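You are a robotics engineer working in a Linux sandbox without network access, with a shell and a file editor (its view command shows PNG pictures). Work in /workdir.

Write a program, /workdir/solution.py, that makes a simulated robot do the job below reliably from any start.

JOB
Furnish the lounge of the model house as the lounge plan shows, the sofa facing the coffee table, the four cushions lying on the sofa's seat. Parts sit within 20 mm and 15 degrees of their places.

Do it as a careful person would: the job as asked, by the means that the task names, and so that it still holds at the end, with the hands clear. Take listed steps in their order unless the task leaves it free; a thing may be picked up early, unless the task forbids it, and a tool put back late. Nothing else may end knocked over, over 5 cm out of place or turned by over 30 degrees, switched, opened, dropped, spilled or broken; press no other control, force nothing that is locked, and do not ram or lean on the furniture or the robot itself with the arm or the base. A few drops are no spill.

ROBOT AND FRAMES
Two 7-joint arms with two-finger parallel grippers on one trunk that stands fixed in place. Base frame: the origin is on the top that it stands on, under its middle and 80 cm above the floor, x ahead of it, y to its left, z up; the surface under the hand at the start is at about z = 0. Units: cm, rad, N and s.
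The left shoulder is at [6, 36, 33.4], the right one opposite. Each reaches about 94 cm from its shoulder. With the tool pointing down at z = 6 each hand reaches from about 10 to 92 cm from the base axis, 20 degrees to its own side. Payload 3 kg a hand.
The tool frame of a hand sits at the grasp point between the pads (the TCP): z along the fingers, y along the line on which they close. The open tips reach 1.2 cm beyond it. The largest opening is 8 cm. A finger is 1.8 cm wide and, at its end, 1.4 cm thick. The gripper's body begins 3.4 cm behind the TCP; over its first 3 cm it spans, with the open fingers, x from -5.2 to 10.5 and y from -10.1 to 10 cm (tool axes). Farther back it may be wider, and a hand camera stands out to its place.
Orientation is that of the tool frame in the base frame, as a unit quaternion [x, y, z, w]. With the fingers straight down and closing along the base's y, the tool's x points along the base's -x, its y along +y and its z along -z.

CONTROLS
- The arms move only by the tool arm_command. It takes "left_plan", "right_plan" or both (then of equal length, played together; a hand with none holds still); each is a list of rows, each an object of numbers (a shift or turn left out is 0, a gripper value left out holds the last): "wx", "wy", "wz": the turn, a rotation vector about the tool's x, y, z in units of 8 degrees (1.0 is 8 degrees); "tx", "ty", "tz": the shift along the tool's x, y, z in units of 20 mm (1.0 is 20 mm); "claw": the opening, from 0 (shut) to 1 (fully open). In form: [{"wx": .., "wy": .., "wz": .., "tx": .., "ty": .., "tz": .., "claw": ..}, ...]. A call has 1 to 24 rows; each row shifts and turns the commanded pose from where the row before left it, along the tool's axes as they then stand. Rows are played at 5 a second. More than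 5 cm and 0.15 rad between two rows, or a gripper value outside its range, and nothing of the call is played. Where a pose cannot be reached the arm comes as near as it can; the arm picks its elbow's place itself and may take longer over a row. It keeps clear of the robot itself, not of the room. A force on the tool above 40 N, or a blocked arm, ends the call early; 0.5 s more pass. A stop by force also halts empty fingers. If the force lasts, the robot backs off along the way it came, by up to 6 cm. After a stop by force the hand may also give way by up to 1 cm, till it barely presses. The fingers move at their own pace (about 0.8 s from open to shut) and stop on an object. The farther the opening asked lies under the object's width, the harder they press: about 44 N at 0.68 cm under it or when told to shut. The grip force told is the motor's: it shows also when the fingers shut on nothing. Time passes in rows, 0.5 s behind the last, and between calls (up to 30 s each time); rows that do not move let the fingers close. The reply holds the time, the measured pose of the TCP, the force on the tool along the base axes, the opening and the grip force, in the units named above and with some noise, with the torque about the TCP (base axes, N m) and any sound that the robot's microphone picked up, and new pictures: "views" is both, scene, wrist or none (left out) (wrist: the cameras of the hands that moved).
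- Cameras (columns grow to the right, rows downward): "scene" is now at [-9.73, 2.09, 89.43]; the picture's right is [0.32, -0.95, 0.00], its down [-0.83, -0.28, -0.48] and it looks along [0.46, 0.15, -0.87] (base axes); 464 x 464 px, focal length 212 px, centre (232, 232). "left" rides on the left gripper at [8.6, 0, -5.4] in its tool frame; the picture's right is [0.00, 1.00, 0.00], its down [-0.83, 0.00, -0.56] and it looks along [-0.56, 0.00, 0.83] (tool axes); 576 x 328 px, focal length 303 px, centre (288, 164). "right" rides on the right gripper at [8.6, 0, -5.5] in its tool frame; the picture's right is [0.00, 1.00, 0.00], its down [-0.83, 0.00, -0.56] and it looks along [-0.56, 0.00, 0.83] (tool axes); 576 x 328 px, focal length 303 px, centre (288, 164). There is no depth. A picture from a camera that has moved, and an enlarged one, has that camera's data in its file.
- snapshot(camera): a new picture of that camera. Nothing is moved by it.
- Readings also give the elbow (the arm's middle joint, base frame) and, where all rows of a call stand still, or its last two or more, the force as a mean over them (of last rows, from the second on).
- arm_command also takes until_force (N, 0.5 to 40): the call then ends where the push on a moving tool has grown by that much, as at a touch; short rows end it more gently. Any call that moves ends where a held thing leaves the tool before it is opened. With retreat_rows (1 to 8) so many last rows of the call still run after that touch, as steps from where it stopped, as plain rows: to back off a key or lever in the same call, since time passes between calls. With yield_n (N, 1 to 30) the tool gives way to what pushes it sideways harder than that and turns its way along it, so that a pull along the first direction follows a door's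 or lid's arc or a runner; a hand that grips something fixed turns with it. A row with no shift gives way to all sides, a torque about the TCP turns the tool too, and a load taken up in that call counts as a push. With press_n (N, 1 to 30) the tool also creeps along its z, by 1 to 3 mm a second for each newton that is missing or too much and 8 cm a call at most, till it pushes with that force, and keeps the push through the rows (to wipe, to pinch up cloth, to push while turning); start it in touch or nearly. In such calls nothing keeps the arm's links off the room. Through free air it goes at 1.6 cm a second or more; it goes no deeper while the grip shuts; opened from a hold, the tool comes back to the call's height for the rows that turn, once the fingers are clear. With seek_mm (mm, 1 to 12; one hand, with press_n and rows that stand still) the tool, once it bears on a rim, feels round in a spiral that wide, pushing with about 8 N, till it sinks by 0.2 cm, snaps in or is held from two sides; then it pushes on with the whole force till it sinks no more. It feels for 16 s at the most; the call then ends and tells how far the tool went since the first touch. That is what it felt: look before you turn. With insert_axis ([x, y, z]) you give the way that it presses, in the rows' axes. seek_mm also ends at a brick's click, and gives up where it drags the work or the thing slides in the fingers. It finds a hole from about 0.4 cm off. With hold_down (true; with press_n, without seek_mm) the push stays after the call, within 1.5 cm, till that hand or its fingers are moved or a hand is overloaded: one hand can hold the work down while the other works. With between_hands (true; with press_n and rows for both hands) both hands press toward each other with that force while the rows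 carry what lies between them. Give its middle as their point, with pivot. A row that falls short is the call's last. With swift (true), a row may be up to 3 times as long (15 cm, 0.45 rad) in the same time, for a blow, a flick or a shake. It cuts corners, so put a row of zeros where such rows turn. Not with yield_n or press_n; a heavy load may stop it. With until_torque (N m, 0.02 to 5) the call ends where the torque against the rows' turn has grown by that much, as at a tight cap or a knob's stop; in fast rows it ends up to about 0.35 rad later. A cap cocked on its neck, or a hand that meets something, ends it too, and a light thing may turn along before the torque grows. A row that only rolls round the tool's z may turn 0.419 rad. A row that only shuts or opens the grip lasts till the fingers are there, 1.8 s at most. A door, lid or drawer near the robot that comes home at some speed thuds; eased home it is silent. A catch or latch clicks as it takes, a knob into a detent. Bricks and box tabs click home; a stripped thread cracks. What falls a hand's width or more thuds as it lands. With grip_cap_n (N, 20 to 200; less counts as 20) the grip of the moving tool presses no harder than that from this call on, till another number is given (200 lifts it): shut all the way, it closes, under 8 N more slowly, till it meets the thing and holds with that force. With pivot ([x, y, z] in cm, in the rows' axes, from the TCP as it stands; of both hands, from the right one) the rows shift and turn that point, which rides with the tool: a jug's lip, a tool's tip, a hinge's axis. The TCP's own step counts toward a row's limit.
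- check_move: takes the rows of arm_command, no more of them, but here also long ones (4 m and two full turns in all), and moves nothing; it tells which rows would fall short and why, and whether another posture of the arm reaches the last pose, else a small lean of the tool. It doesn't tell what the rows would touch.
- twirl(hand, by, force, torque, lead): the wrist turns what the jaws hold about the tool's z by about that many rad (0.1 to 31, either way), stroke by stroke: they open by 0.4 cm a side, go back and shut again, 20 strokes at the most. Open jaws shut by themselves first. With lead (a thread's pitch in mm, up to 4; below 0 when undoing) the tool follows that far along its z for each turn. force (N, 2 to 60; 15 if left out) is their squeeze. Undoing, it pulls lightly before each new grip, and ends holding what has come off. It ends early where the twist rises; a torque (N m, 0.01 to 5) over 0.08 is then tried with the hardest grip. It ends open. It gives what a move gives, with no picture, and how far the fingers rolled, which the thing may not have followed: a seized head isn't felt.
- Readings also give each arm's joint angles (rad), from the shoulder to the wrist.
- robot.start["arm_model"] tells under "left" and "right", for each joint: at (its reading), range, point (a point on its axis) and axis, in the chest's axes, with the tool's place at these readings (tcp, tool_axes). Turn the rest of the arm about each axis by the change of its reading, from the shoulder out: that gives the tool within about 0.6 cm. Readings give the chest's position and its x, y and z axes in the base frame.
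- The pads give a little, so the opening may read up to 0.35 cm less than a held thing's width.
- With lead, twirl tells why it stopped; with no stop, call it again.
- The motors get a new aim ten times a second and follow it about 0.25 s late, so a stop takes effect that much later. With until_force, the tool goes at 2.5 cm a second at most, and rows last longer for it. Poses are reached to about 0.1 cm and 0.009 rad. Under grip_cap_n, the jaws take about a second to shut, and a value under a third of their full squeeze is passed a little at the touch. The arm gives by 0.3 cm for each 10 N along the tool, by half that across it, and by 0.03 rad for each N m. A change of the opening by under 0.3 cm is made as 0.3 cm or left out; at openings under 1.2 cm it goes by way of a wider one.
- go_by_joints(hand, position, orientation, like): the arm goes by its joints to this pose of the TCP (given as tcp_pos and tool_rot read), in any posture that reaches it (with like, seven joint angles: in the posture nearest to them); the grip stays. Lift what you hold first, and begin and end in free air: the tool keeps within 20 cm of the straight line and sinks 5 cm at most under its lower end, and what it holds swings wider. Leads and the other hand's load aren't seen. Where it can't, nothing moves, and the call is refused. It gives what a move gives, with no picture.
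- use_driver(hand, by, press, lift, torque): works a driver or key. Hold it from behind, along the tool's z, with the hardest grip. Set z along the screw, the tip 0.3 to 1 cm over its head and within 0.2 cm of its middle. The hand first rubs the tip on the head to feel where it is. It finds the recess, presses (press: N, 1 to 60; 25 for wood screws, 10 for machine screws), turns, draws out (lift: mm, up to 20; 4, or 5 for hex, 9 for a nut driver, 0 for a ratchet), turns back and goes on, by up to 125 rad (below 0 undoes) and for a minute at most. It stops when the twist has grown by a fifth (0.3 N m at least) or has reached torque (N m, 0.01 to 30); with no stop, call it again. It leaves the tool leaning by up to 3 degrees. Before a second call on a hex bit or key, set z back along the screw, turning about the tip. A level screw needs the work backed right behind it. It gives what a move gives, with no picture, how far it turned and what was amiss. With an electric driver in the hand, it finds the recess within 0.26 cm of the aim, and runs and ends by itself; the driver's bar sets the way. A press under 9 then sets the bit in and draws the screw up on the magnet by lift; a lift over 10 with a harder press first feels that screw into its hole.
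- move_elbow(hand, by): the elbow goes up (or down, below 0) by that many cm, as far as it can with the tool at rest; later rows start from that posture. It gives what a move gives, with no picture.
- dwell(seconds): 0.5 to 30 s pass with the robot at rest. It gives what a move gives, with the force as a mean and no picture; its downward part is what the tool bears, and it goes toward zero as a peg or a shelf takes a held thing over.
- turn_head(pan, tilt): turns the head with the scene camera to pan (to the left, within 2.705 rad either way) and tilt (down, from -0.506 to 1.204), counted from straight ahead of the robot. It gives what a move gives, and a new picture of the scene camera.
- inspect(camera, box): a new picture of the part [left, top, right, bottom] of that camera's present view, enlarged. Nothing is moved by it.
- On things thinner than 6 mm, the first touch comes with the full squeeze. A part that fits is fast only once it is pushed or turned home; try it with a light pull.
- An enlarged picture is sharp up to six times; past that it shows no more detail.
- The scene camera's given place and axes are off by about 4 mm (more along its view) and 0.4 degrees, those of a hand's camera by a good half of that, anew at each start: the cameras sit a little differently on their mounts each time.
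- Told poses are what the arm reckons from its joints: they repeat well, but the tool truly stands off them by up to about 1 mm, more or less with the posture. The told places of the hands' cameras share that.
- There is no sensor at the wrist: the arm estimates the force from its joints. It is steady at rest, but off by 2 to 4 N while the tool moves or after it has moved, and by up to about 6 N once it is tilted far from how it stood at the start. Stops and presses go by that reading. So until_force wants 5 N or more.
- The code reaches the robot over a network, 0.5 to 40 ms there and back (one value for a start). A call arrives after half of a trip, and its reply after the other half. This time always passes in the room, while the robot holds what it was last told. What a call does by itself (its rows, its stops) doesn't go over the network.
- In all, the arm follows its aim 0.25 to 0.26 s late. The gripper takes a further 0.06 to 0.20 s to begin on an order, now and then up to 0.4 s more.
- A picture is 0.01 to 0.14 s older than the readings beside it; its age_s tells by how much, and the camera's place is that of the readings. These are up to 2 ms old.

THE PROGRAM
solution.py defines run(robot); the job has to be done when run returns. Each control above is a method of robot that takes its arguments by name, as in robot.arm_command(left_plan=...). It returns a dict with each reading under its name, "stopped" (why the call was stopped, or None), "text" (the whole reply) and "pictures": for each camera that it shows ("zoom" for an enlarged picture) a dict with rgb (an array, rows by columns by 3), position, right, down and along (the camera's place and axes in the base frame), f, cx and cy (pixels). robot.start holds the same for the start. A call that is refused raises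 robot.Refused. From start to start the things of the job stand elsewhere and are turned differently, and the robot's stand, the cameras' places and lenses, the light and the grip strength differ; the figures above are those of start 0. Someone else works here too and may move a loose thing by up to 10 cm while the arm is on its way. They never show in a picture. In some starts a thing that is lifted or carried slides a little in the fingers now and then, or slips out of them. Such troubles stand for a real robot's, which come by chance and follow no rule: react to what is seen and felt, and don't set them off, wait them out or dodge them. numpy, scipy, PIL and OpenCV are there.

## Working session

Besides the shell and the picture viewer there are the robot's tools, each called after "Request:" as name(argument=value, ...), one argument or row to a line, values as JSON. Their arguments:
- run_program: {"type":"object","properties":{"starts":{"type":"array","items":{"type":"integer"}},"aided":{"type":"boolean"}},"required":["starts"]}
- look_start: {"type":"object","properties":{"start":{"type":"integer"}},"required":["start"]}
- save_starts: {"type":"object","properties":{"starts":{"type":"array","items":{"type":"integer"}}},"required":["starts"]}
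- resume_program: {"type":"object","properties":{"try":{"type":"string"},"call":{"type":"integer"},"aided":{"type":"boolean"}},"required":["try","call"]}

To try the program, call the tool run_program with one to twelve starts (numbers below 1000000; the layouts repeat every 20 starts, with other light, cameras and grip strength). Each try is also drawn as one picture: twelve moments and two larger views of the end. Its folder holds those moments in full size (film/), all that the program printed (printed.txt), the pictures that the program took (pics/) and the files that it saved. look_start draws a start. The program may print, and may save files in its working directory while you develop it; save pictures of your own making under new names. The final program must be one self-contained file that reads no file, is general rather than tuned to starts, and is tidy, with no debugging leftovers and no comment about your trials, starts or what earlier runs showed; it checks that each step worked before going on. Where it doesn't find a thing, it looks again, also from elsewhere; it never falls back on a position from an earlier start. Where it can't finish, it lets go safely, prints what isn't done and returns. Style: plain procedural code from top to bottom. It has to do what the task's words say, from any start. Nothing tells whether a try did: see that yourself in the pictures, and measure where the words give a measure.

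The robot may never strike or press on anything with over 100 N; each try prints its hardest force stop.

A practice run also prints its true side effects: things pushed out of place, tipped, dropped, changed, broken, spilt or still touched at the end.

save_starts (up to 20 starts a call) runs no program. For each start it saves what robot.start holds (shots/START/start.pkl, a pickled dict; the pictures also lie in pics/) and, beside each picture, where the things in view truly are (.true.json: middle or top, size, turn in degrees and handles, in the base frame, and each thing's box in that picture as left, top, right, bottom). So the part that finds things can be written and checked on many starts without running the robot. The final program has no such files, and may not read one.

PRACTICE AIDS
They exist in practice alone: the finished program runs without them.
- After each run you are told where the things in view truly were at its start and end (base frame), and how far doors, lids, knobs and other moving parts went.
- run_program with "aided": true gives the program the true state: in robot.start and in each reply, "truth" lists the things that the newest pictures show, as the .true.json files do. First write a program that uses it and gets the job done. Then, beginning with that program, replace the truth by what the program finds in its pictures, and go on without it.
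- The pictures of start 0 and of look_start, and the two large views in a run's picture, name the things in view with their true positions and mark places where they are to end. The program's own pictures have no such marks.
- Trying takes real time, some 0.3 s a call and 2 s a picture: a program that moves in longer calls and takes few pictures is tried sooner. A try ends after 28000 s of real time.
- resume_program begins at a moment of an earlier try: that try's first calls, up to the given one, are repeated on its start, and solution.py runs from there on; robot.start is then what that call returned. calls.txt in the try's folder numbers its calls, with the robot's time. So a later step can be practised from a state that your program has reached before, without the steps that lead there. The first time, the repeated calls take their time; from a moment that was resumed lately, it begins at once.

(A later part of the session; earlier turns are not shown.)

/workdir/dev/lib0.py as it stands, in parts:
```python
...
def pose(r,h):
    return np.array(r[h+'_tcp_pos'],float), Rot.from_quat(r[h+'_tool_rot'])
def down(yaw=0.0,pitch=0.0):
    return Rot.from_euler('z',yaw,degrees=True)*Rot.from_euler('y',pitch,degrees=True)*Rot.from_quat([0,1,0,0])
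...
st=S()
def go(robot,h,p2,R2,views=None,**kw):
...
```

```bash
cd /workdir; ls -R runs/003_start1; cat runs/003_start1/printed.txt | head -80; cat runs/003_start1/calls.txt | cut -c1-200
```

```text
runs/003_start1:
calls.txt
film
film.png
pics
printed.txt
solution.py

runs/003_start1/film:
00_0s.png
01_0s.png
02_1s.png
03_1s.png
04_1s.png
05_1s.png
06_6s.png
07_6s.png
08_6s.png
09_6s.png
10_6s.png
11_6s.png

runs/003_start1/pics:
000_left.json
000_left.png
000_right.json
000_right.png
000_scene.json
000_scene.png
002_scene.json
002_scene.png
003_zoom.json
003_zoom.png
004_zoom.json
004_zoom.png
005_zoom.json
005_zoom.png
006_right.json
006_right.png
007_zoom.json
007_zoom.png
008_right.json
008_right.png
009_left.json
009_left.png
['Refused', 'start']
right at [ 44.97 -45.01  39.95] err 0.06 0.003 [-0.155, -0.499, -0.063, 2.395, -0.03, 1.244, -0.201] [-1.91, -35.31, 65.1]
taken
3.87 times; it has an f, cx and cy of its own
{'position': array([-9.22, -0.09, 89.61]), 'right': array([-0.0134, -0.9999,  0.    ]), 'down': array([-0.8618,  0.0115, -0.5071]), 'along': array([ 0.507 , -0.0068, -0.8619]), 'f': 821.8, 'cx': -11.6, 'cy': 607.1, 'age_s': 0.029} (464, 464, 3)
right at [ 55.04 -30.    29.98] err 0.04 0.01 [-0.054, -0.257, 0.185, 2.553, -0.005, 0.503, 0.143] [5.9, -34.51, 65.98]
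2.00 times; it has an f, cx and cy of its own
{'position': array([ 45.07, -29.93,  32.28]), 'right': array([ 0.0074,  1.    , -0.0015]), 'down': array([ 0.5913, -0.0031,  0.8064]), 'along': array([ 0.8064, -0.0069, -0.5913]), 'f': 605.6, 'cx': 288.0, 'cy': 164.0, 'age_s': 0.038} (328, 576, 3)
right at [ 34.95 -25.12  24.94] err 0.14 0.013 [0.065, -0.258, 0.202, 2.541, 0.183, 1.428, 0.161] [5.61, -34.39, 66.01]
left at [34.95 20.02 35.02] err 0.06 0.004 [0.351, -0.429, 0.045, 2.423, 0.18, 1.55, 0.349] [0.61, 37.6, 65.61]
clock: 6.1
left_tcp_pos: [34.95, 20.02, 35.02]
left_tool_rot: [0.0, 0.977, -0.001, -0.215]
left_contact_force: [-0.5, -1.1, -0.6]
left_moment: [0.16, -0.11, -0.02]
left_gripper_width: 8.0
left_grasp_force: 0.0
left_joint angles: [0.351, -0.429, 0.045, 2.423, 0.18, 1.55, 0.349]
left_elbow: [0.61, 37.6, 65.61]
right_tcp_pos: [35.0, -25.13, 24.94]
right_tool_rot: [-0.002, 0.958, -0.001, -0.288]
right_contact_force: [2.5, -1.6, 4.6]
right_moment: [-0.22, -0.12, -0.14]
right_gripper_width: 8.0
right_grasp_force: 0.0
right_joint angles: [0.063, -0.255, 0.202, 2.539, 0.183, 1.429, 0.159]
right_elbow: [5.7, -34.4, 66.0]
left joints allow a turn about the tool's z of: [5.236, -2.793]
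chest position: [-0.03, 0.02, 33.39]
chest axes: [[1.0, 0.0, 0.0], [0.0, 1.0, 0.0], [0.0, 0.0, 1.0]]
head pan, tilt: [-0.014, 1.038]
[{'name': 'miniature grey sofa', 'centre': [30.0, 28.0, 3.2], 'size': [5.8, 19.4, 3.9], 'yaw': 0.0, 'tilt': 0, 'foot_top_z': [1.2, 5.2]}, {'name': 'miniature cushion', 'centre': [25.5, -13.8, 0.4], 'size': [2.1, 2.1, 0.8], 'yaw': 143.0, 'tilt': 0, 'foot_top_z': [0.0, 0.8]}, {'name': 'miniature cushion', 'centre': [42.5, -31.7, 0.4], 'size': [2.1, 2.1, 0.8], 'yaw': -59.0, 'tilt': 0, 'foot_top_z': [0.0, 0.8]}, {'name': 'miniature cushion', 'centre': [19.8, -24.7, 0.4], 'size': [2.1, 2.1, 0.8], 'yaw': -88.0, 'tilt': 0, 'foot_top_z': [0.0, 0.8]}, {'name': 'miniature cushion', 'centre': [25.7, -22.0, 0.4], 'size': [2.1, 2.1, 0.8], 'yaw': 98.0, 'tilt': 0, 'foot_top_z': [0.0, 0.8]}, {'name': 'miniature console table', 'centre': [35.3, -15.0, 1.9], 'size': [2.4, 12.4, 3.7], 'yaw': -88.0, 'tilt': 0, 'foot_top_z': [0.0, 3.7]}, {'name': 'miniature potted palm', 'centre': [47.0, -30.6, 1.1], 'size': [2.1, 1.7, 2.1], 'yaw': 5.0, 'tilt': 0, 'foot_top_z': [0.0, 2.1]}, {'name': 'miniature floor lamp', 'centre': [41.4, -27.3, 4.2], 'size': [2.2, 2.2, 8.3], 'yaw': -176.0, 'tilt': 0, 'foot_top_z': [0.0, 8.3]}, {'name': 'miniature coffee table', 'centre': [38.8, -21.9, 1.1], 'size': [3.8, 6.8, 2.1], 'yaw': -77.0, 'tilt': 0, 'foot_top_z': [0.0, 2.1]}, {'name': 'miniature vase', 'centre': [33.5, -27.0, 0.9], 'size': [1.0, 1.0, 1.7], 'yaw': -90.0, 'tilt': 0, 'foot_top_z': [0.0, 1.7]}, {'name': 'miniature fruit bowl', 'centre': [33.5, -30.5, 0.4], 'size': [1.8, 1.8, 0.8], 'yaw': -90.0, 'tilt': 0, 'foot_top_z': [0.0, 0.8]}, {'name': 'miniature book', 'centre': [28.0, -26.0, 0.2], 'size': [1.2, 1.6, 0.4], 'yaw': -105.0, 'tilt': 0, 'foot_top_z': [0.0, 0.4]}, {'name':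 'miniature book', 'centre': [28.6, -28.7, 0.2], 'size': [1.2, 1.6, 0.4], 'yaw': -80.0, 'tilt': 0, 'foot_top_z': [0.0, 0.4]}, {'name': 'miniature book', 'centre': [28.0, -31.4, 0.2], 'size': [1.2, 1.6, 0.4], 'yaw': -55.0, 'tilt': 0, 'foot_top_z': [0.0, 0.4]}, {'name': 'miniature armchair', 'centre': [48.0, -24.5, 1.8], 'size': [4.6, 5.4, 3.6], 'yaw': -10.0, 'tilt': 0, 'foot_top_z': [0.0, 3.6]}, {'name': 'miniature armchair', 'centre': [47.5, -16.5, 1.8], 'size': [4.6, 5.4, 3.6], 'yaw': 5.0, 'tilt': 0, 'foot_top_z': [0.0, 3.6]}]
1 0.9 s arm_command
2 0.9 s snapshot
3 1.0 s inspect
4 1.0 s inspect
5 1.0 s inspect
6 2.5 s arm_command
7 2.5 s inspect
8 4.5 s arm_command
9 6.1 s arm_command
```

View /workdir/runs/003_start1/film.png

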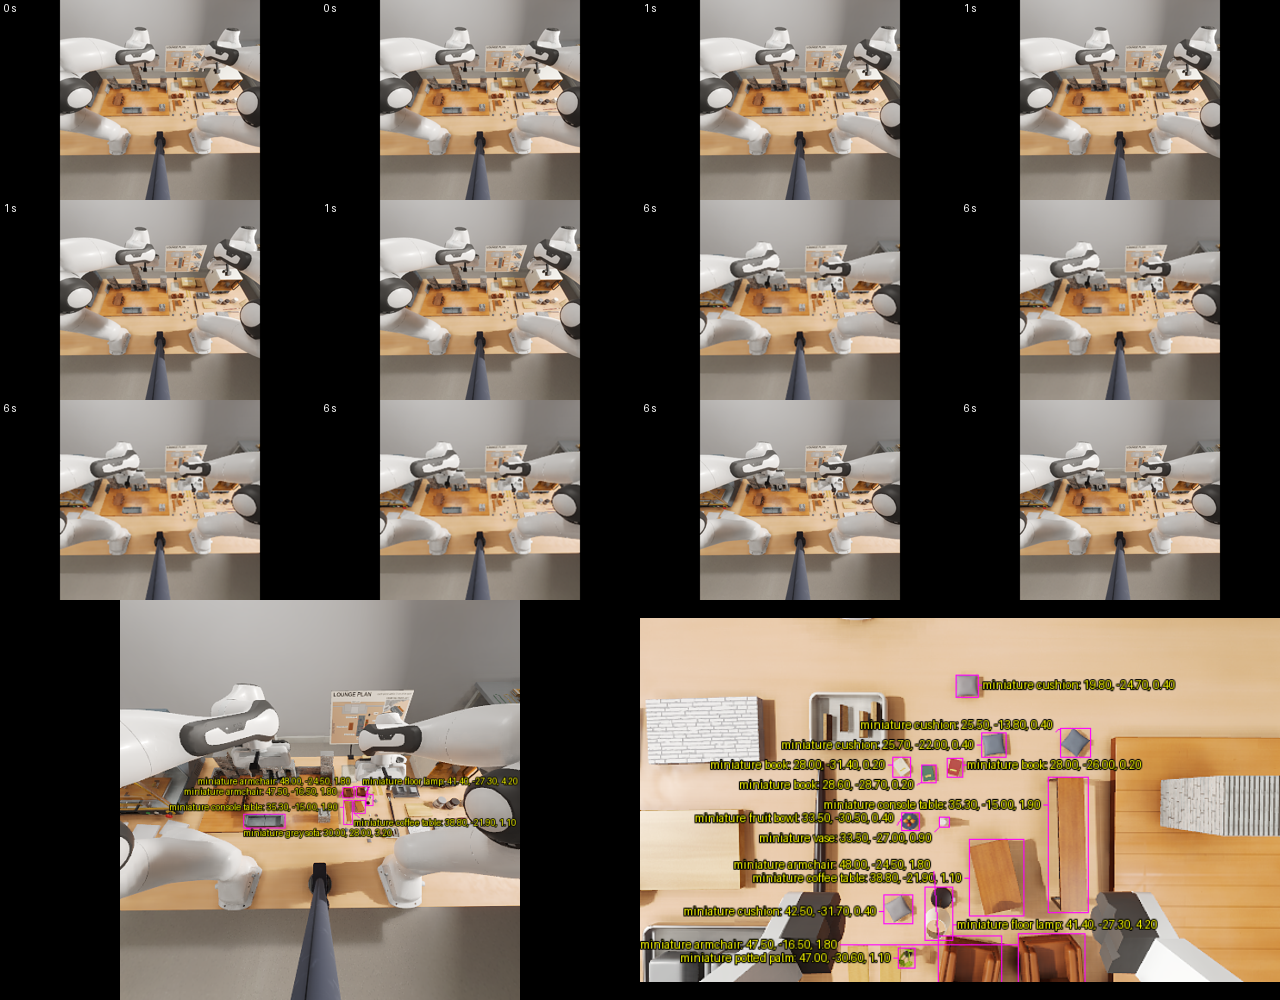

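```bash
cd /workdir; cat > dev/up.py <<'E'
import sys,cv2,numpy as np
# up.py out scale cols files...  (file may have :r for 180 rotation)
out,sc,cols=sys.argv[1],float(sys.argv[2]),int(sys.argv[3])
ims=[]
for f in sys.argv[4:]:
    rot=f.endswith(':r'); f=f[:-2] if rot else f
    im=cv2.imread(f)
    if rot: im=im[::-1,::-1]
    im=cv2.resize(im,None,fx=sc,fy=sc,interpolation=cv2.INTER_CUBIC)
    cv2.putText(im,'/'.join(f.split('/')[-3:]).replace('/pics',''),(3,12),0,0.4,(0,0,255),1)
    ims.append(im)
H=max(i.shape[0] for i in ims);W=max(i.shape[1] for i in ims)
rows=(len(ims)+cols-1)//cols
M=np.zeros((rows*H,cols*W,3),np.uint8)
for k,i in enumerate(ims): M[k//cols*H:k//cols*H+i.shape[0],k%cols*W:k%cols*W+i.shape[1]]=i
cv2.imwrite(out,M)
E
mkdir -p v; P=runs/003_start1/pics; python3 dev/up.py v/a.png 2 1 $P/003_zoom.png;  python3 dev/up.py v/b.png 2 1 $P/006_right.png:r $P/007_zoom.png:r; python3 dev/up.py v/c.png 2 1 $P/008_right.png:r $P/009_left.png:r;  python3 dev/up.py v/d.png 1.5 2 $P/004_zoom.png $P/005_zoom.png
```

```text
(no output)
```

View /workdir/v/a.png

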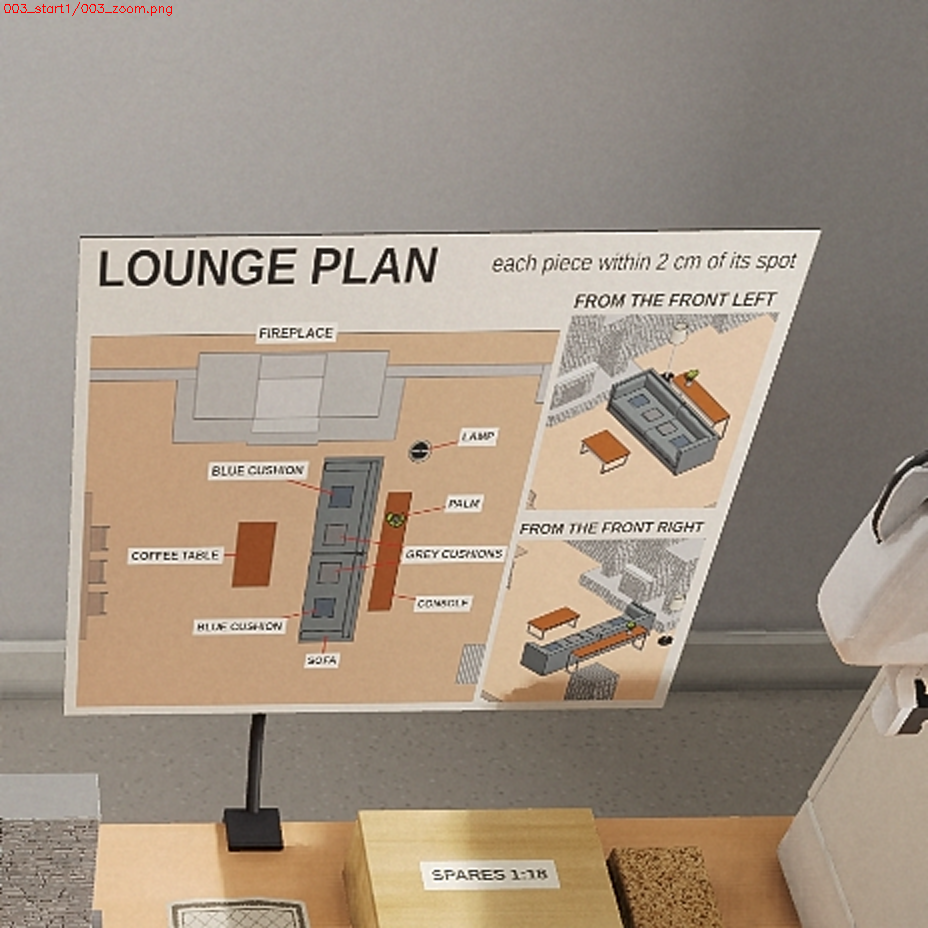

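View /workdir/v/b.png

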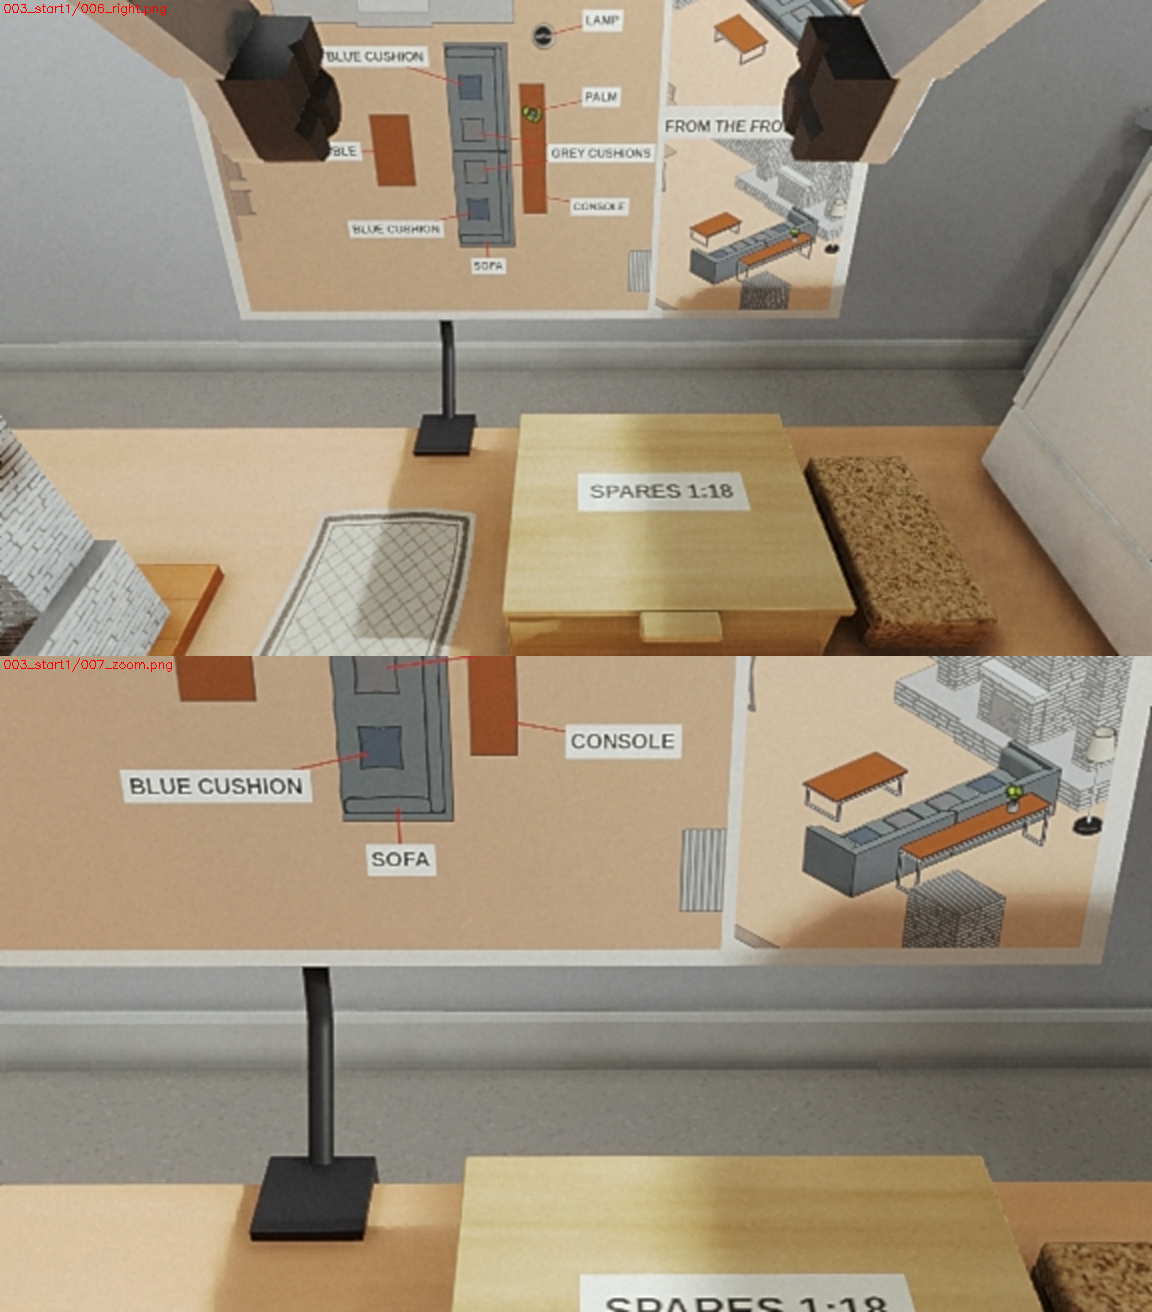

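View /workdir/v/c.png

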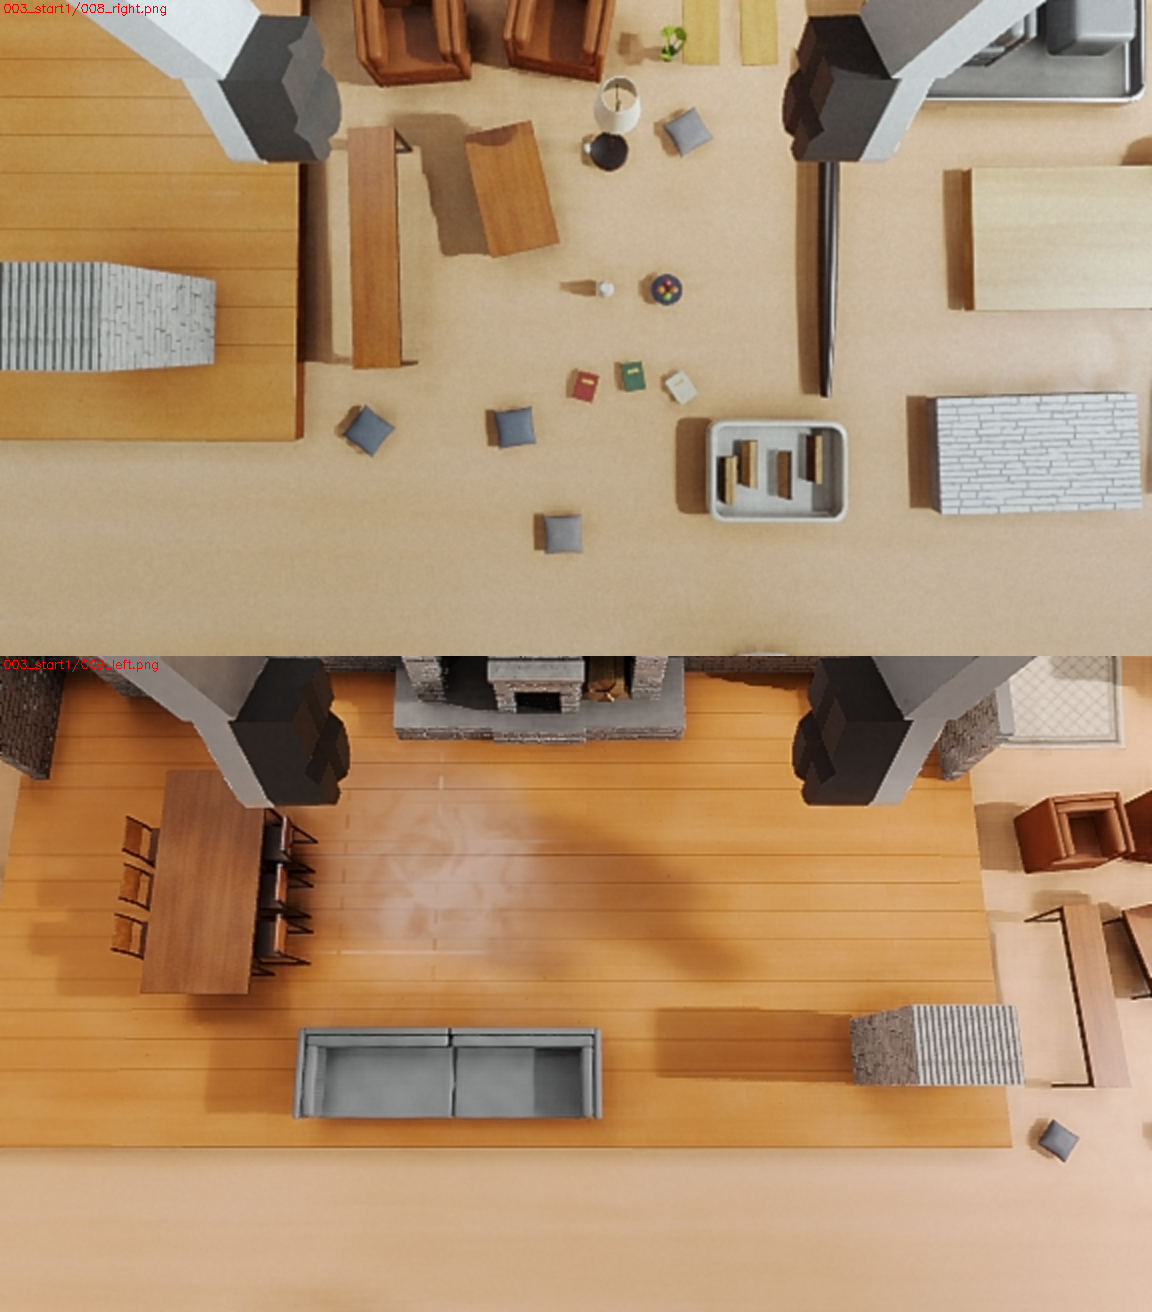

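View /workdir/v/d.png

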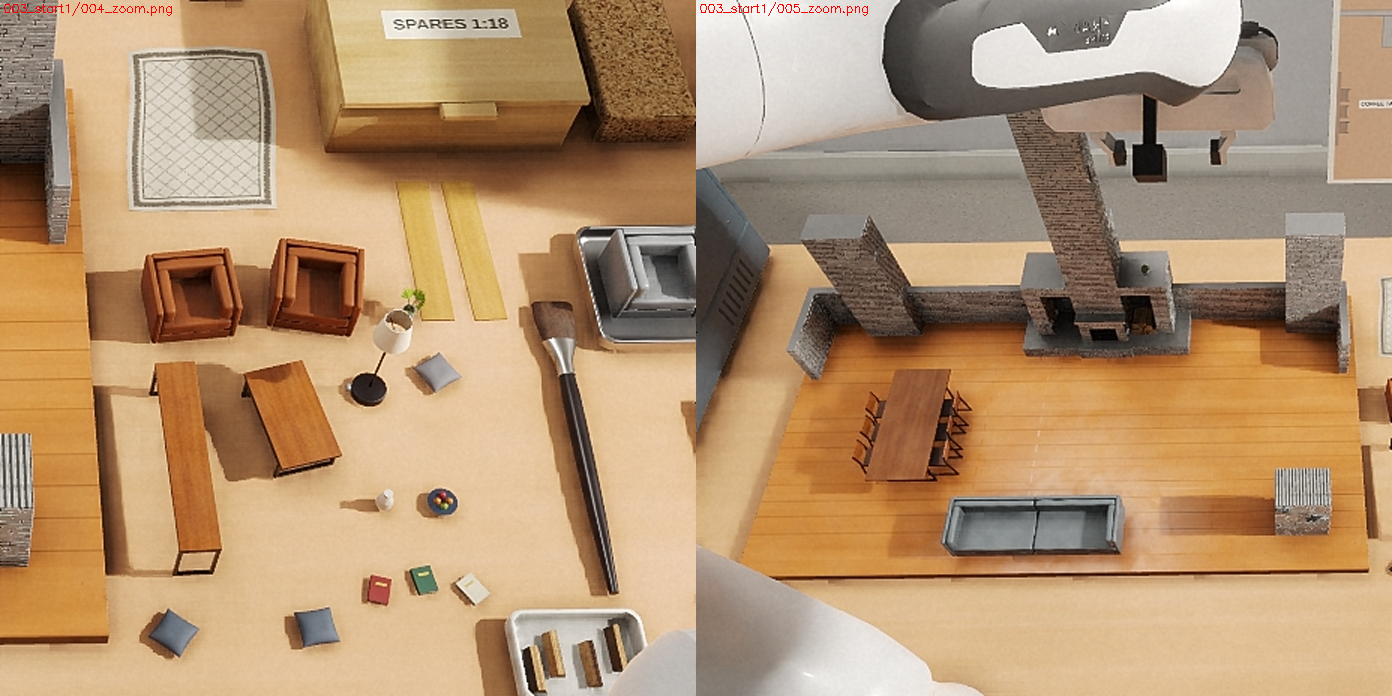

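```bash
cd /workdir; cat >> dev/lib0.py <<'E'
def proj(c,P):
    d=np.asarray(P,float)-c['position']
    z=d@c['along']
    return np.stack([c['cx']+c['f']*(d@c['right'])/z,c['cy']+c['f']*(d@c['down'])/z],-1)
def boxof(c,P):
    uv=proj(c,P); m=(uv.min(0)+uv.max(0))/2; s=(uv.max(0)-uv.min(0)).max()/2
    H,W=c['rgb'].shape[:2]
    m=np.clip(m,s,[W-s,H-s])
    return [int(m[0]-s),int(m[1]-s),int(m[0]+s),int(m[1]+s)]
E
cat dev/lib0.py > solution.py; cat >> solution.py <<'E'
def run(robot):
    st.r=robot.start
    D={}
    sofa=[t for t in st.r['truth'] if 'sofa' in t['name']][0]['centre']
    H=np.array([sofa[0]+15,sofa[1]-2,0]); D['H']=H
    def keep(n,r,cam): D[n]=(r['pictures'][cam],r.get('truth'))
    for h,s in (('left',1),('right',-1)):
        p,R=pose(st.r,h)
        go(robot,h,[p[0],p[1],47],down())
        go(robot,h,[32,s*72,47],down(s*50))
    r=robot.turn_head(pan=float(np.arctan2(H[1]-22,H[0]+8)),tilt=1.0); keep('scene',r,'scene'); c=r['pictures']['scene']
    keep('plan',robot.inspect(camera='scene',box=boxof(c,H+[[35,-30,10],[40,-80,40],[40,-30,40],[35,-80,10]])),'zoom')
    keep('parts',robot.inspect(camera='scene',box=boxof(c,H+[[-30,-32,0],[-30,-68,0],[14,-32,0],[14,-68,0]])),'zoom')
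    keep('house',robot.inspect(camera='scene',box=boxof(c,H+[[-22,38,0],[-22,-38,0],[22,38,0],[22,-38,0]])),'zoom')
    pickle.dump(D,open('data.pkl','wb'))
E
```

```text
(no output)
```

Request:
run_program(
  starts=[0,2,3,4],
  aided=true,
)

```text
start 0: the program ran to its end; ended at 10 s after 8 calls; force stops 0; side effects: none; picture: runs/004_start0/film.png
truly, at the start (base frame, cm): miniature grey sofa middle [30.0, 48.0, 3.2], turned 0.0 degrees; miniature console table middle [37.3, 5.3, 1.9], turned -90.0 degrees; miniature floor lamp middle [33.0, -1.8, 4.2], turned -157.0 degrees; miniature coffee table middle [39.2, -7.4, 1.1], turned 11.0 degrees; keep box lid middle [65.6, -15.0, 5.9], turned to -0.0 degrees (shut 0.0, open 105.0); wooden keep box middle [66.0, -15.0, 2.8], turned -90.0 degrees; miniature box tree middle [59.7, 36.3, 12.8], turned -90.0 degrees; miniature rug middle [62.4, 1.2, 0.1], its own corners [[55.4, 6.7, 0.1], [55.3, -3.2, 0.1], [69.2, -4.0, 0.1], [69.3, 5.8, 0.1]], 100% lying open; floor veneer strip middle [52.3, -11.7, 0.1], turned 4.0 degrees; miniature armchair middle [48.0, -4.5, 1.8], turned -10.0 degrees; floor veneer strip middle [52.0, -15.7, 0.1], turned 2.0 degrees; model house middle [45.0, 46.0, 20.6], turned -90.0 degrees; sanding block middle [66.0, -28.5, 1.5], turned 0.0 degrees; miniature armchair middle [47.5, 3.5, 1.8], turned 5.0 degrees; resin armchair print middle [48.5, -26.1, 2.2], turned 0.0 degrees; miniature log middle [58.9, 37.8, 4.7], turned -90.0 degrees
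truly, at the end (base frame, cm): miniature grey sofa middle [30.0, 48.0, 3.2], turned 0.0 degrees; miniature cushion middle [27.7, 7.0, 0.4], turned -67.0 degrees; miniature cushion middle [28.0, 1.9, 0.4], turned 118.0 degrees; miniature console table middle [37.3, 5.3, 1.9], turned -90.0 degrees; miniature potted palm middle [22.1, -0.2, 1.1], turned -141.0 degrees; miniature floor lamp middle [33.0, -1.8, 4.2], turned -157.0 degrees; miniature coffee table middle [39.2, -7.4, 1.1], turned 11.0 degrees; curing box door middle [51.0, -49.6, 15.2], turned to 0.0 degrees (shut 0.0, open 115.0); miniature dining table middle [42.8, 64.4, 3.4], turned -90.0 degrees; miniature dining chair middle [39.0, 68.4, 3.5], turned 91.0 degrees; miniature dining chair middle [42.5, 68.3, 3.5], turned 89.0 degrees
truly, parts that move: keep box lid turns from 0 (shut) to 105 (open) degrees: -0 at the start, -0 to -0 on the way, -0 at the end; curing box door turns from 0 (shut) to 115 (open) degrees: 0 at the start, 0 to 0 on the way, 0 at the end
left at [44.01 37.54 46.99] err 0.07 0.002 [-0.012, -0.565, -0.021, 2.267, -0.01, 1.438, -0.028] [-3.9, 36.1, 64.51]
left at [31.98 72.05 47.04] err 0.07 0.007 [-0.417, -0.408, -0.436, 2.094, -0.164, 1.426, 0.079] [-0.63, 36.89, 65.42]
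right at [65.86 -8.37 46.98] err 0.02 0.0 [0.356, 0.351, 0.101, 1.243, -0.035, 1.552, 0.452] [23.11, -28.81, 60.31]
right at [ 32.13 -72.01  47.04] err 0.14 0.005 [-0.229, -0.449, -0.578, 2.089, -0.241, 1.442, 0.143] [-2.32, -38.68, 64.91]

start 2: the program ran to its end; ended at 10 s after 8 calls; force stops 0; side effects: none; picture: runs/004_start2/film.png
truly, at the start (base frame, cm): miniature grey sofa middle [30.0, 28.0, 3.2], turned 0.0 degrees; miniature cushion middle [47.5, -31.6, 0.6], turned -167.0 degrees; miniature console table middle [36.8, -12.8, 1.9], turned -91.0 degrees; miniature floor lamp middle [54.4, -26.4, 4.2], turned 108.0 degrees; miniature coffee table middle [39.8, -26.2, 1.1], turned -121.0 degrees; model house middle [45.0, 26.0, 20.6], turned -90.0 degrees; miniature armchair middle [48.0, -24.5, 1.8], turned -10.0 degrees; keep box lid middle [65.5, -35.0, 5.9], turned to -0.0 degrees (shut 0.0, open 105.0); miniature armchair middle [47.5, -16.5, 1.8], turned 5.0 degrees; floor veneer strip middle [52.0, -32.5, 0.1], turned 0.0 degrees; floor veneer strip middle [52.0, -35.7, 0.1], turned 2.0 degrees; soft dusting brush middle [37.5, -39.6, 0.5], turned -1.0 degrees; resin armchair print middle [48.5, -46.1, 2.2], turned 0.0 degrees; wooden keep box middle [66.0, -35.0, 2.8], turned -90.0 degrees; miniature rug middle [62.4, -18.8, 0.1], its own corners [[55.4, -13.4, 0.1], [55.3, -23.2, 0.1], [69.2, -24.0, 0.1], [69.3, -14.2, 0.1]], 100% lying open
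truly, at the end (base frame, cm): miniature grey sofa middle [30.0, 28.0, 3.2], turned 0.0 degrees; miniature console table middle [36.8, -12.8, 1.9], turned -91.0 degrees; miniature floor lamp middle [54.4, -26.4, 4.2], turned 108.0 degrees; miniature coffee table middle [39.8, -26.2, 1.1], turned -121.0 degrees; engraver hood middle [38.9, 93.0, 26.3], turned to -0.0 degrees (shut 0.0, open 135.0); curing box door middle [51.0, -69.6, 15.2], turned to 0.0 degrees (shut 0.0, open 115.0); right work clamp middle [46.8, 84.8, 12.0], turned to 90.0 degrees (shut 0.0, open 90.0); grey paint pot lid middle [39.5, -65.0, 5.4], turned -90.0 degrees; engraver emergency stop middle [33.0, 77.5, 4.2], slid to 0.0 (shut 0.0, open 0.6); engraver head middle [60.3, 93.0, 22.0], slid to 0.0 (shut 0.0, open 3.4)
truly, parts that move: keep box lid turns from 0 (shut) to 105 (open) degrees: -0 at the start, -0 to -0 on the way, -0 at the end; engraver hood turns from 0 (shut) to 135 (open) degrees: -0 at the start, -0 to -0 on the way, -0 at the end; engraver head slides from 0 (shut) to 34 (open) mm: 0 at the start, 0 to 0 on the way, 0 at the end; curing box door turns from 0 (shut) to 115 (open) degrees: 0 at the start, 0 to 0 on the way, 0 at the end; right work clamp turns from 0 (shut) to 90 (open) degrees: 90 at the start, 90 to 90 on the way, 90 at the end; engraver emergency stop slides from 0 (shut) to 6 (open) mm: 0 at the start, 0 to 0 on the way, 0 at the end
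left at [68.45 11.85 47.05] err 0.1 0.002 [0.305, 0.394, 0.089, 1.175, -0.035, 1.573, 0.386] [24.61, 29.42, 59.39]
left at [32.03 72.03 46.99] err 0.04 0.008 [-0.258, -0.44, -0.559, 2.089, -0.225, 1.442, 0.127] [-1.99, 38.4, 65.02]
right at [ 47.74 -26.39  47.03] err 0.04 0.003 [0.086, -0.419, 0.115, 2.145, 0.047, 1.412, 0.185] [0.61, -35.5, 65.61]
right at [ 32.05 -72.01  46.99] err 0.05 0.005 [-0.386, -0.415, -0.459, 2.098, -0.183, 1.422, 0.086] [-0.89, -37.1, 65.29]

start 3: the program ran to its end; ended at 10 s after 8 calls; force stops 0; side effects: none; picture: runs/004_start3/film.png
truly, at the start (base frame, cm): miniature grey sofa middle [30.0, 58.0, 3.2], turned 0.0 degrees; miniature console table middle [35.3, 14.4, 1.9], turned -84.0 degrees; miniature floor lamp middle [30.5, -5.2, 4.2], turned 108.0 degrees; miniature coffee table middle [39.9, 5.1, 1.1], turned -80.0 degrees; miniature box tree middle [59.7, 46.3, 12.8], turned -90.0 degrees; model house middle [45.0, 56.0, 20.6], turned -90.0 degrees; keep box lid middle [65.6, -5.0, 5.9], turned to -0.0 degrees (shut 0.0, open 105.0); miniature log middle [58.9, 47.8, 4.7], turned -90.0 degrees; miniature log middle [59.0, 48.5, 4.4], turned -90.0 degrees; miniature log middle [58.7, 47.0, 4.4], turned -90.0 degrees; miniature log middle [58.7, 48.4, 3.5], turned -90.0 degrees; miniature log middle [58.9, 49.0, 3.4], turned -90.0 degrees; miniature dining chair middle [45.9, 70.9, 3.5], turned -91.0 degrees; miniature dining chair middle [42.4, 71.0, 3.5], turned -90.0 degrees; miniature dining chair middle [39.0, 70.8, 3.5], turned -90.0 degrees; miniature log middle [59.0, 46.5, 3.4], turned -90.0 degrees
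truly, at the end (base frame, cm): miniature grey sofa middle [30.0, 58.0, 3.2], turned 0.0 degrees; miniature cushion middle [20.4, 16.7, 0.4], turned -4.0 degrees; miniature cushion middle [24.2, 9.1, 0.4], turned 6.0 degrees; miniature cushion middle [20.4, 12.1, 0.4], turned 97.0 degrees; miniature console table middle [35.3, 14.4, 1.9], turned -84.0 degrees; miniature potted palm middle [19.0, 7.3, 1.1], turned 22.0 degrees; miniature floor lamp middle [30.5, -5.2, 4.2], turned 108.0 degrees; miniature coffee table middle [39.9, 5.1, 1.1], turned -80.0 degrees; miniature dining table middle [42.8, 74.4, 3.4], turned -90.0 degrees; miniature dining chair middle [39.0, 70.8, 3.5], turned -90.0 degrees; miniature dining chair middle [39.1, 78.4, 3.5], turned 91.0 degrees; miniature dining chair middle [42.4, 71.0, 3.5], turned -90.0 degrees
truly, parts that move: keep box lid turns from 0 (shut) to 105 (open) degrees: -0 at the start, -0 to -0 on the way, -0 at the end
left at [43.79 54.47 47.08] err 0.13 0.003 [-0.471, -0.44, 0.014, 2.164, 0.005, 1.415, -0.461] [0.71, 33.19, 65.49]
left at [32.14 72.03 46.96] err 0.15 0.007 [-0.745, -0.367, -0.164, 2.096, -0.061, 1.412, -0.012] [2.4, 34.5, 65.81]
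right at [57.88  3.56 47.08] err 0.12 0.003 [0.576, 0.323, 0.096, 1.281, -0.03, 1.538, 0.665] [20.51, -25.59, 60.79]
right at [ 31.91 -71.89  47.04] err 0.15 0.003 [-0.009, -0.536, -0.731, 2.089, -0.353, 1.478, 0.243] [-4.92, -41.39, 63.69]

start 4: the program ran to its end; ended at 10 s after 8 calls; force stops 0; side effects: none; picture: runs/004_start4/film.png
truly, at the start (base frame, cm): miniature grey sofa middle [30.0, 28.0, 3.2], turned 0.0 degrees; miniature console table middle [35.0, -16.2, 1.9], turned -92.0 degrees; miniature floor lamp middle [42.4, -25.6, 4.2], turned 79.0 degrees; miniature coffee table middle [35.1, -21.5, 1.1], turned -90.0 degrees; keep box lid middle [65.5, -35.0, 5.9], turned to -0.0 degrees (shut 0.0, open 105.0); wooden keep box middle [66.0, -35.0, 2.8], turned -90.0 degrees; floor veneer strip middle [52.0, -35.7, 0.1], turned 2.0 degrees; floor veneer strip middle [52.0, -32.5, 0.1], turned 0.0 degrees; resin armchair print middle [48.5, -46.1, 2.2], turned 0.0 degrees; sanding block middle [66.0, -48.5, 1.5], turned 0.0 degrees; miniature armchair middle [48.0, -24.5, 1.8], turned -10.0 degrees; model house middle [45.0, 26.0, 20.6], turned -90.0 degrees; steel drip tray middle [48.5, -49.6, 0.6], turned -90.0 degrees; resin footstool print middle [48.5, -53.6, 1.5], turned 0.0 degrees; miniature rug middle [62.4, -18.8, 0.1], its own corners [[55.4, -13.4, 0.1], [55.3, -23.2, 0.1], [69.2, -24.0, 0.1], [69.3, -14.2, 0.1]], 100% lying open; soft dusting brush middle [37.5, -39.6, 0.5], turned -1.0 degrees
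truly, at the end (base frame, cm): miniature grey sofa middle [30.0, 28.0, 3.2], turned 0.0 degrees; miniature console table middle [35.0, -16.2, 1.9], turned -92.0 degrees; miniature floor lamp middle [42.4, -25.6, 4.2], turned 79.0 degrees; miniature coffee table middle [35.1, -21.5, 1.1], turned -90.0 degrees; engraver hood middle [38.9, 93.0, 26.3], turned to -0.0 degrees (shut 0.0, open 135.0); curing box door middle [51.0, -69.6, 15.2], turned to 0.0 degrees (shut 0.0, open 115.0); grey paint pot lid middle [39.5, -65.0, 5.4], turned -90.0 degrees; engraver emergency stop middle [33.0, 77.5, 4.2], slid to 0.0 (shut 0.0, open 0.6); engraver head middle [60.3, 93.0, 22.0], slid to 0.0 (shut 0.0, open 3.4)
truly, parts that move: keep box lid turns from 0 (shut) to 105 (open) degrees: -0 at the start, -0 to -0 on the way, -0 at the end; curing box door turns from 0 (shut) to 115 (open) degrees: 0 at the start, 0 to 0 on the way, 0 at the end; engraver hood turns from 0 (shut) to 135 (open) degrees: -0 at the start, -0 to -0 on the way, -0 at the end; engraver head slides from 0 (shut) to 34 (open) mm: 0 at the start, 0 to 0 on the way, 0 at the end; right work clamp turns from 0 (shut) to 90 (open) degrees: 90 at the start, 90 to 90 on the way, 90 at the end; engraver emergency stop slides from 0 (shut) to 6 (open) mm: 0 at the start, 0 to 0 on the way, 0 at the end
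left at [66.33 14.75 47.1 ] err 0.1 0.002 [0.244, 0.271, 0.113, 1.356, -0.031, 1.517, 0.356] [21.59, 31.13, 61.71]
left at [31.74 72.03 46.92] err 0.27 0.007 [-0.323, -0.435, -0.511, 2.1, -0.204, 1.431, 0.108] [-1.7, 37.7, 65.1]
right at [ 58.96 -37.08  47.01] err 0.03 0.003 [-0.012, -0.105, -0.009, 1.836, 0.002, 1.408, -0.019] [10.91, -36.11, 65.7]
right at [ 32.13 -72.15  47.17] err 0.26 0.002 [-0.433, -0.401, -0.421, 2.089, -0.162, 1.424, 0.072] [-0.29, -36.82, 65.38]
```

```bash
cd /workdir; ls runs/004_start0/ runs/004_start0/pics; python3 dev/up.py v/a.png 1 4 runs/004_start{0,2,3,4}/pics/006_zoom.png runs/004_start{0,2,3,4}/pics/007_zoom.png runs/004_start{0,2,3,4}/pics/008_zoom.png
```

```text
runs/004_start0/:
calls.txt
data.pkl
film
film.png
pics
printed.txt
solution.py

runs/004_start0/pics:
000_left.json
000_left.png
000_right.json
000_right.png
000_scene.json
000_scene.png
006_scene.json
006_scene.png
007_zoom.json
007_zoom.png
008_zoom.json
008_zoom.png
009_zoom.json
009_zoom.png[ WARN:0@0.009] global loadsave.cpp:275 findDecoder imread_('runs/004_start0/pics/006_zoom.png'): can't open/read file: check file path/integrity
Traceback (most recent call last):
  File "/workdir/dev/up.py", line 9, in <module>
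    im=cv2.resize(im,None,fx=sc,fy=sc,interpolation=cv2.INTER_CUBIC)
cv2.error: OpenCV(4.12.0) /io/opencv/modules/imgproc/src/resize.cpp:4208: error: (-215:Assertion failed) !ssize.empty() in function 'resize'
```

View /workdir/v/a.png

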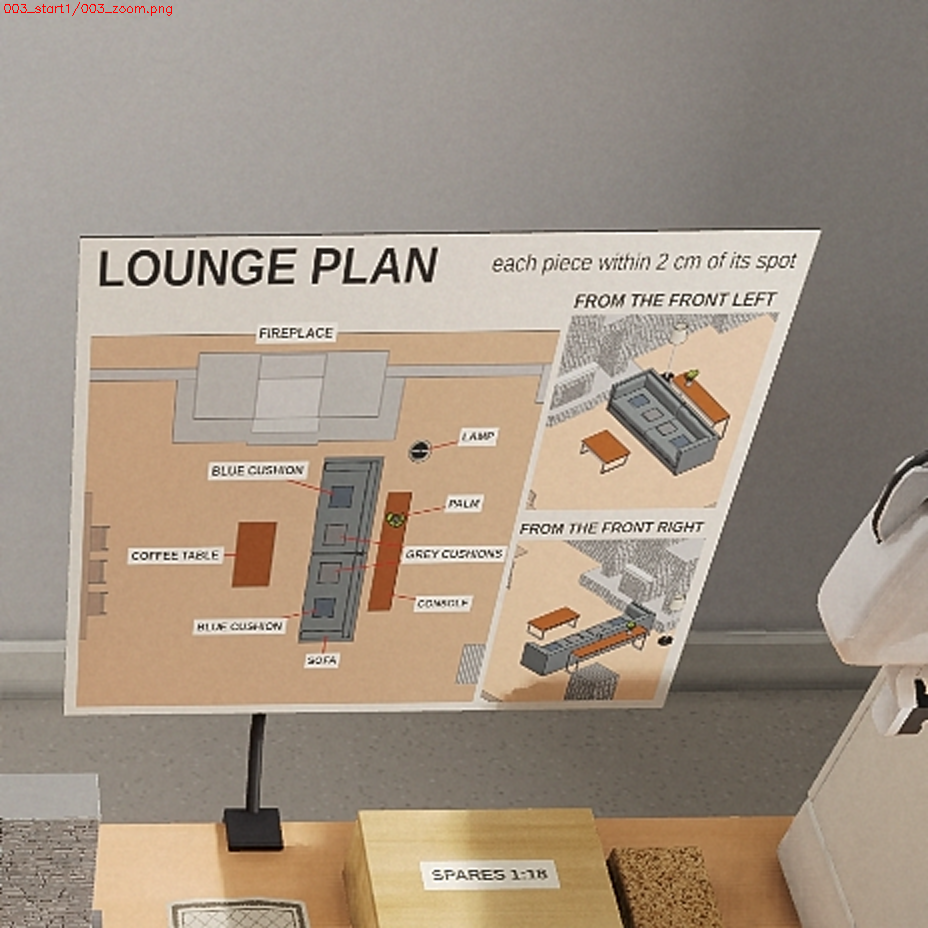

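```bash
cd /workdir; python3 dev/up.py v/a.png 1 4 runs/004_start{0,2,3,4}/pics/007_zoom.png runs/004_start{0,2,3,4}/pics/008_zoom.png runs/004_start{0,2,3,4}/pics/009_zoom.png
```

```text
(no output)
```

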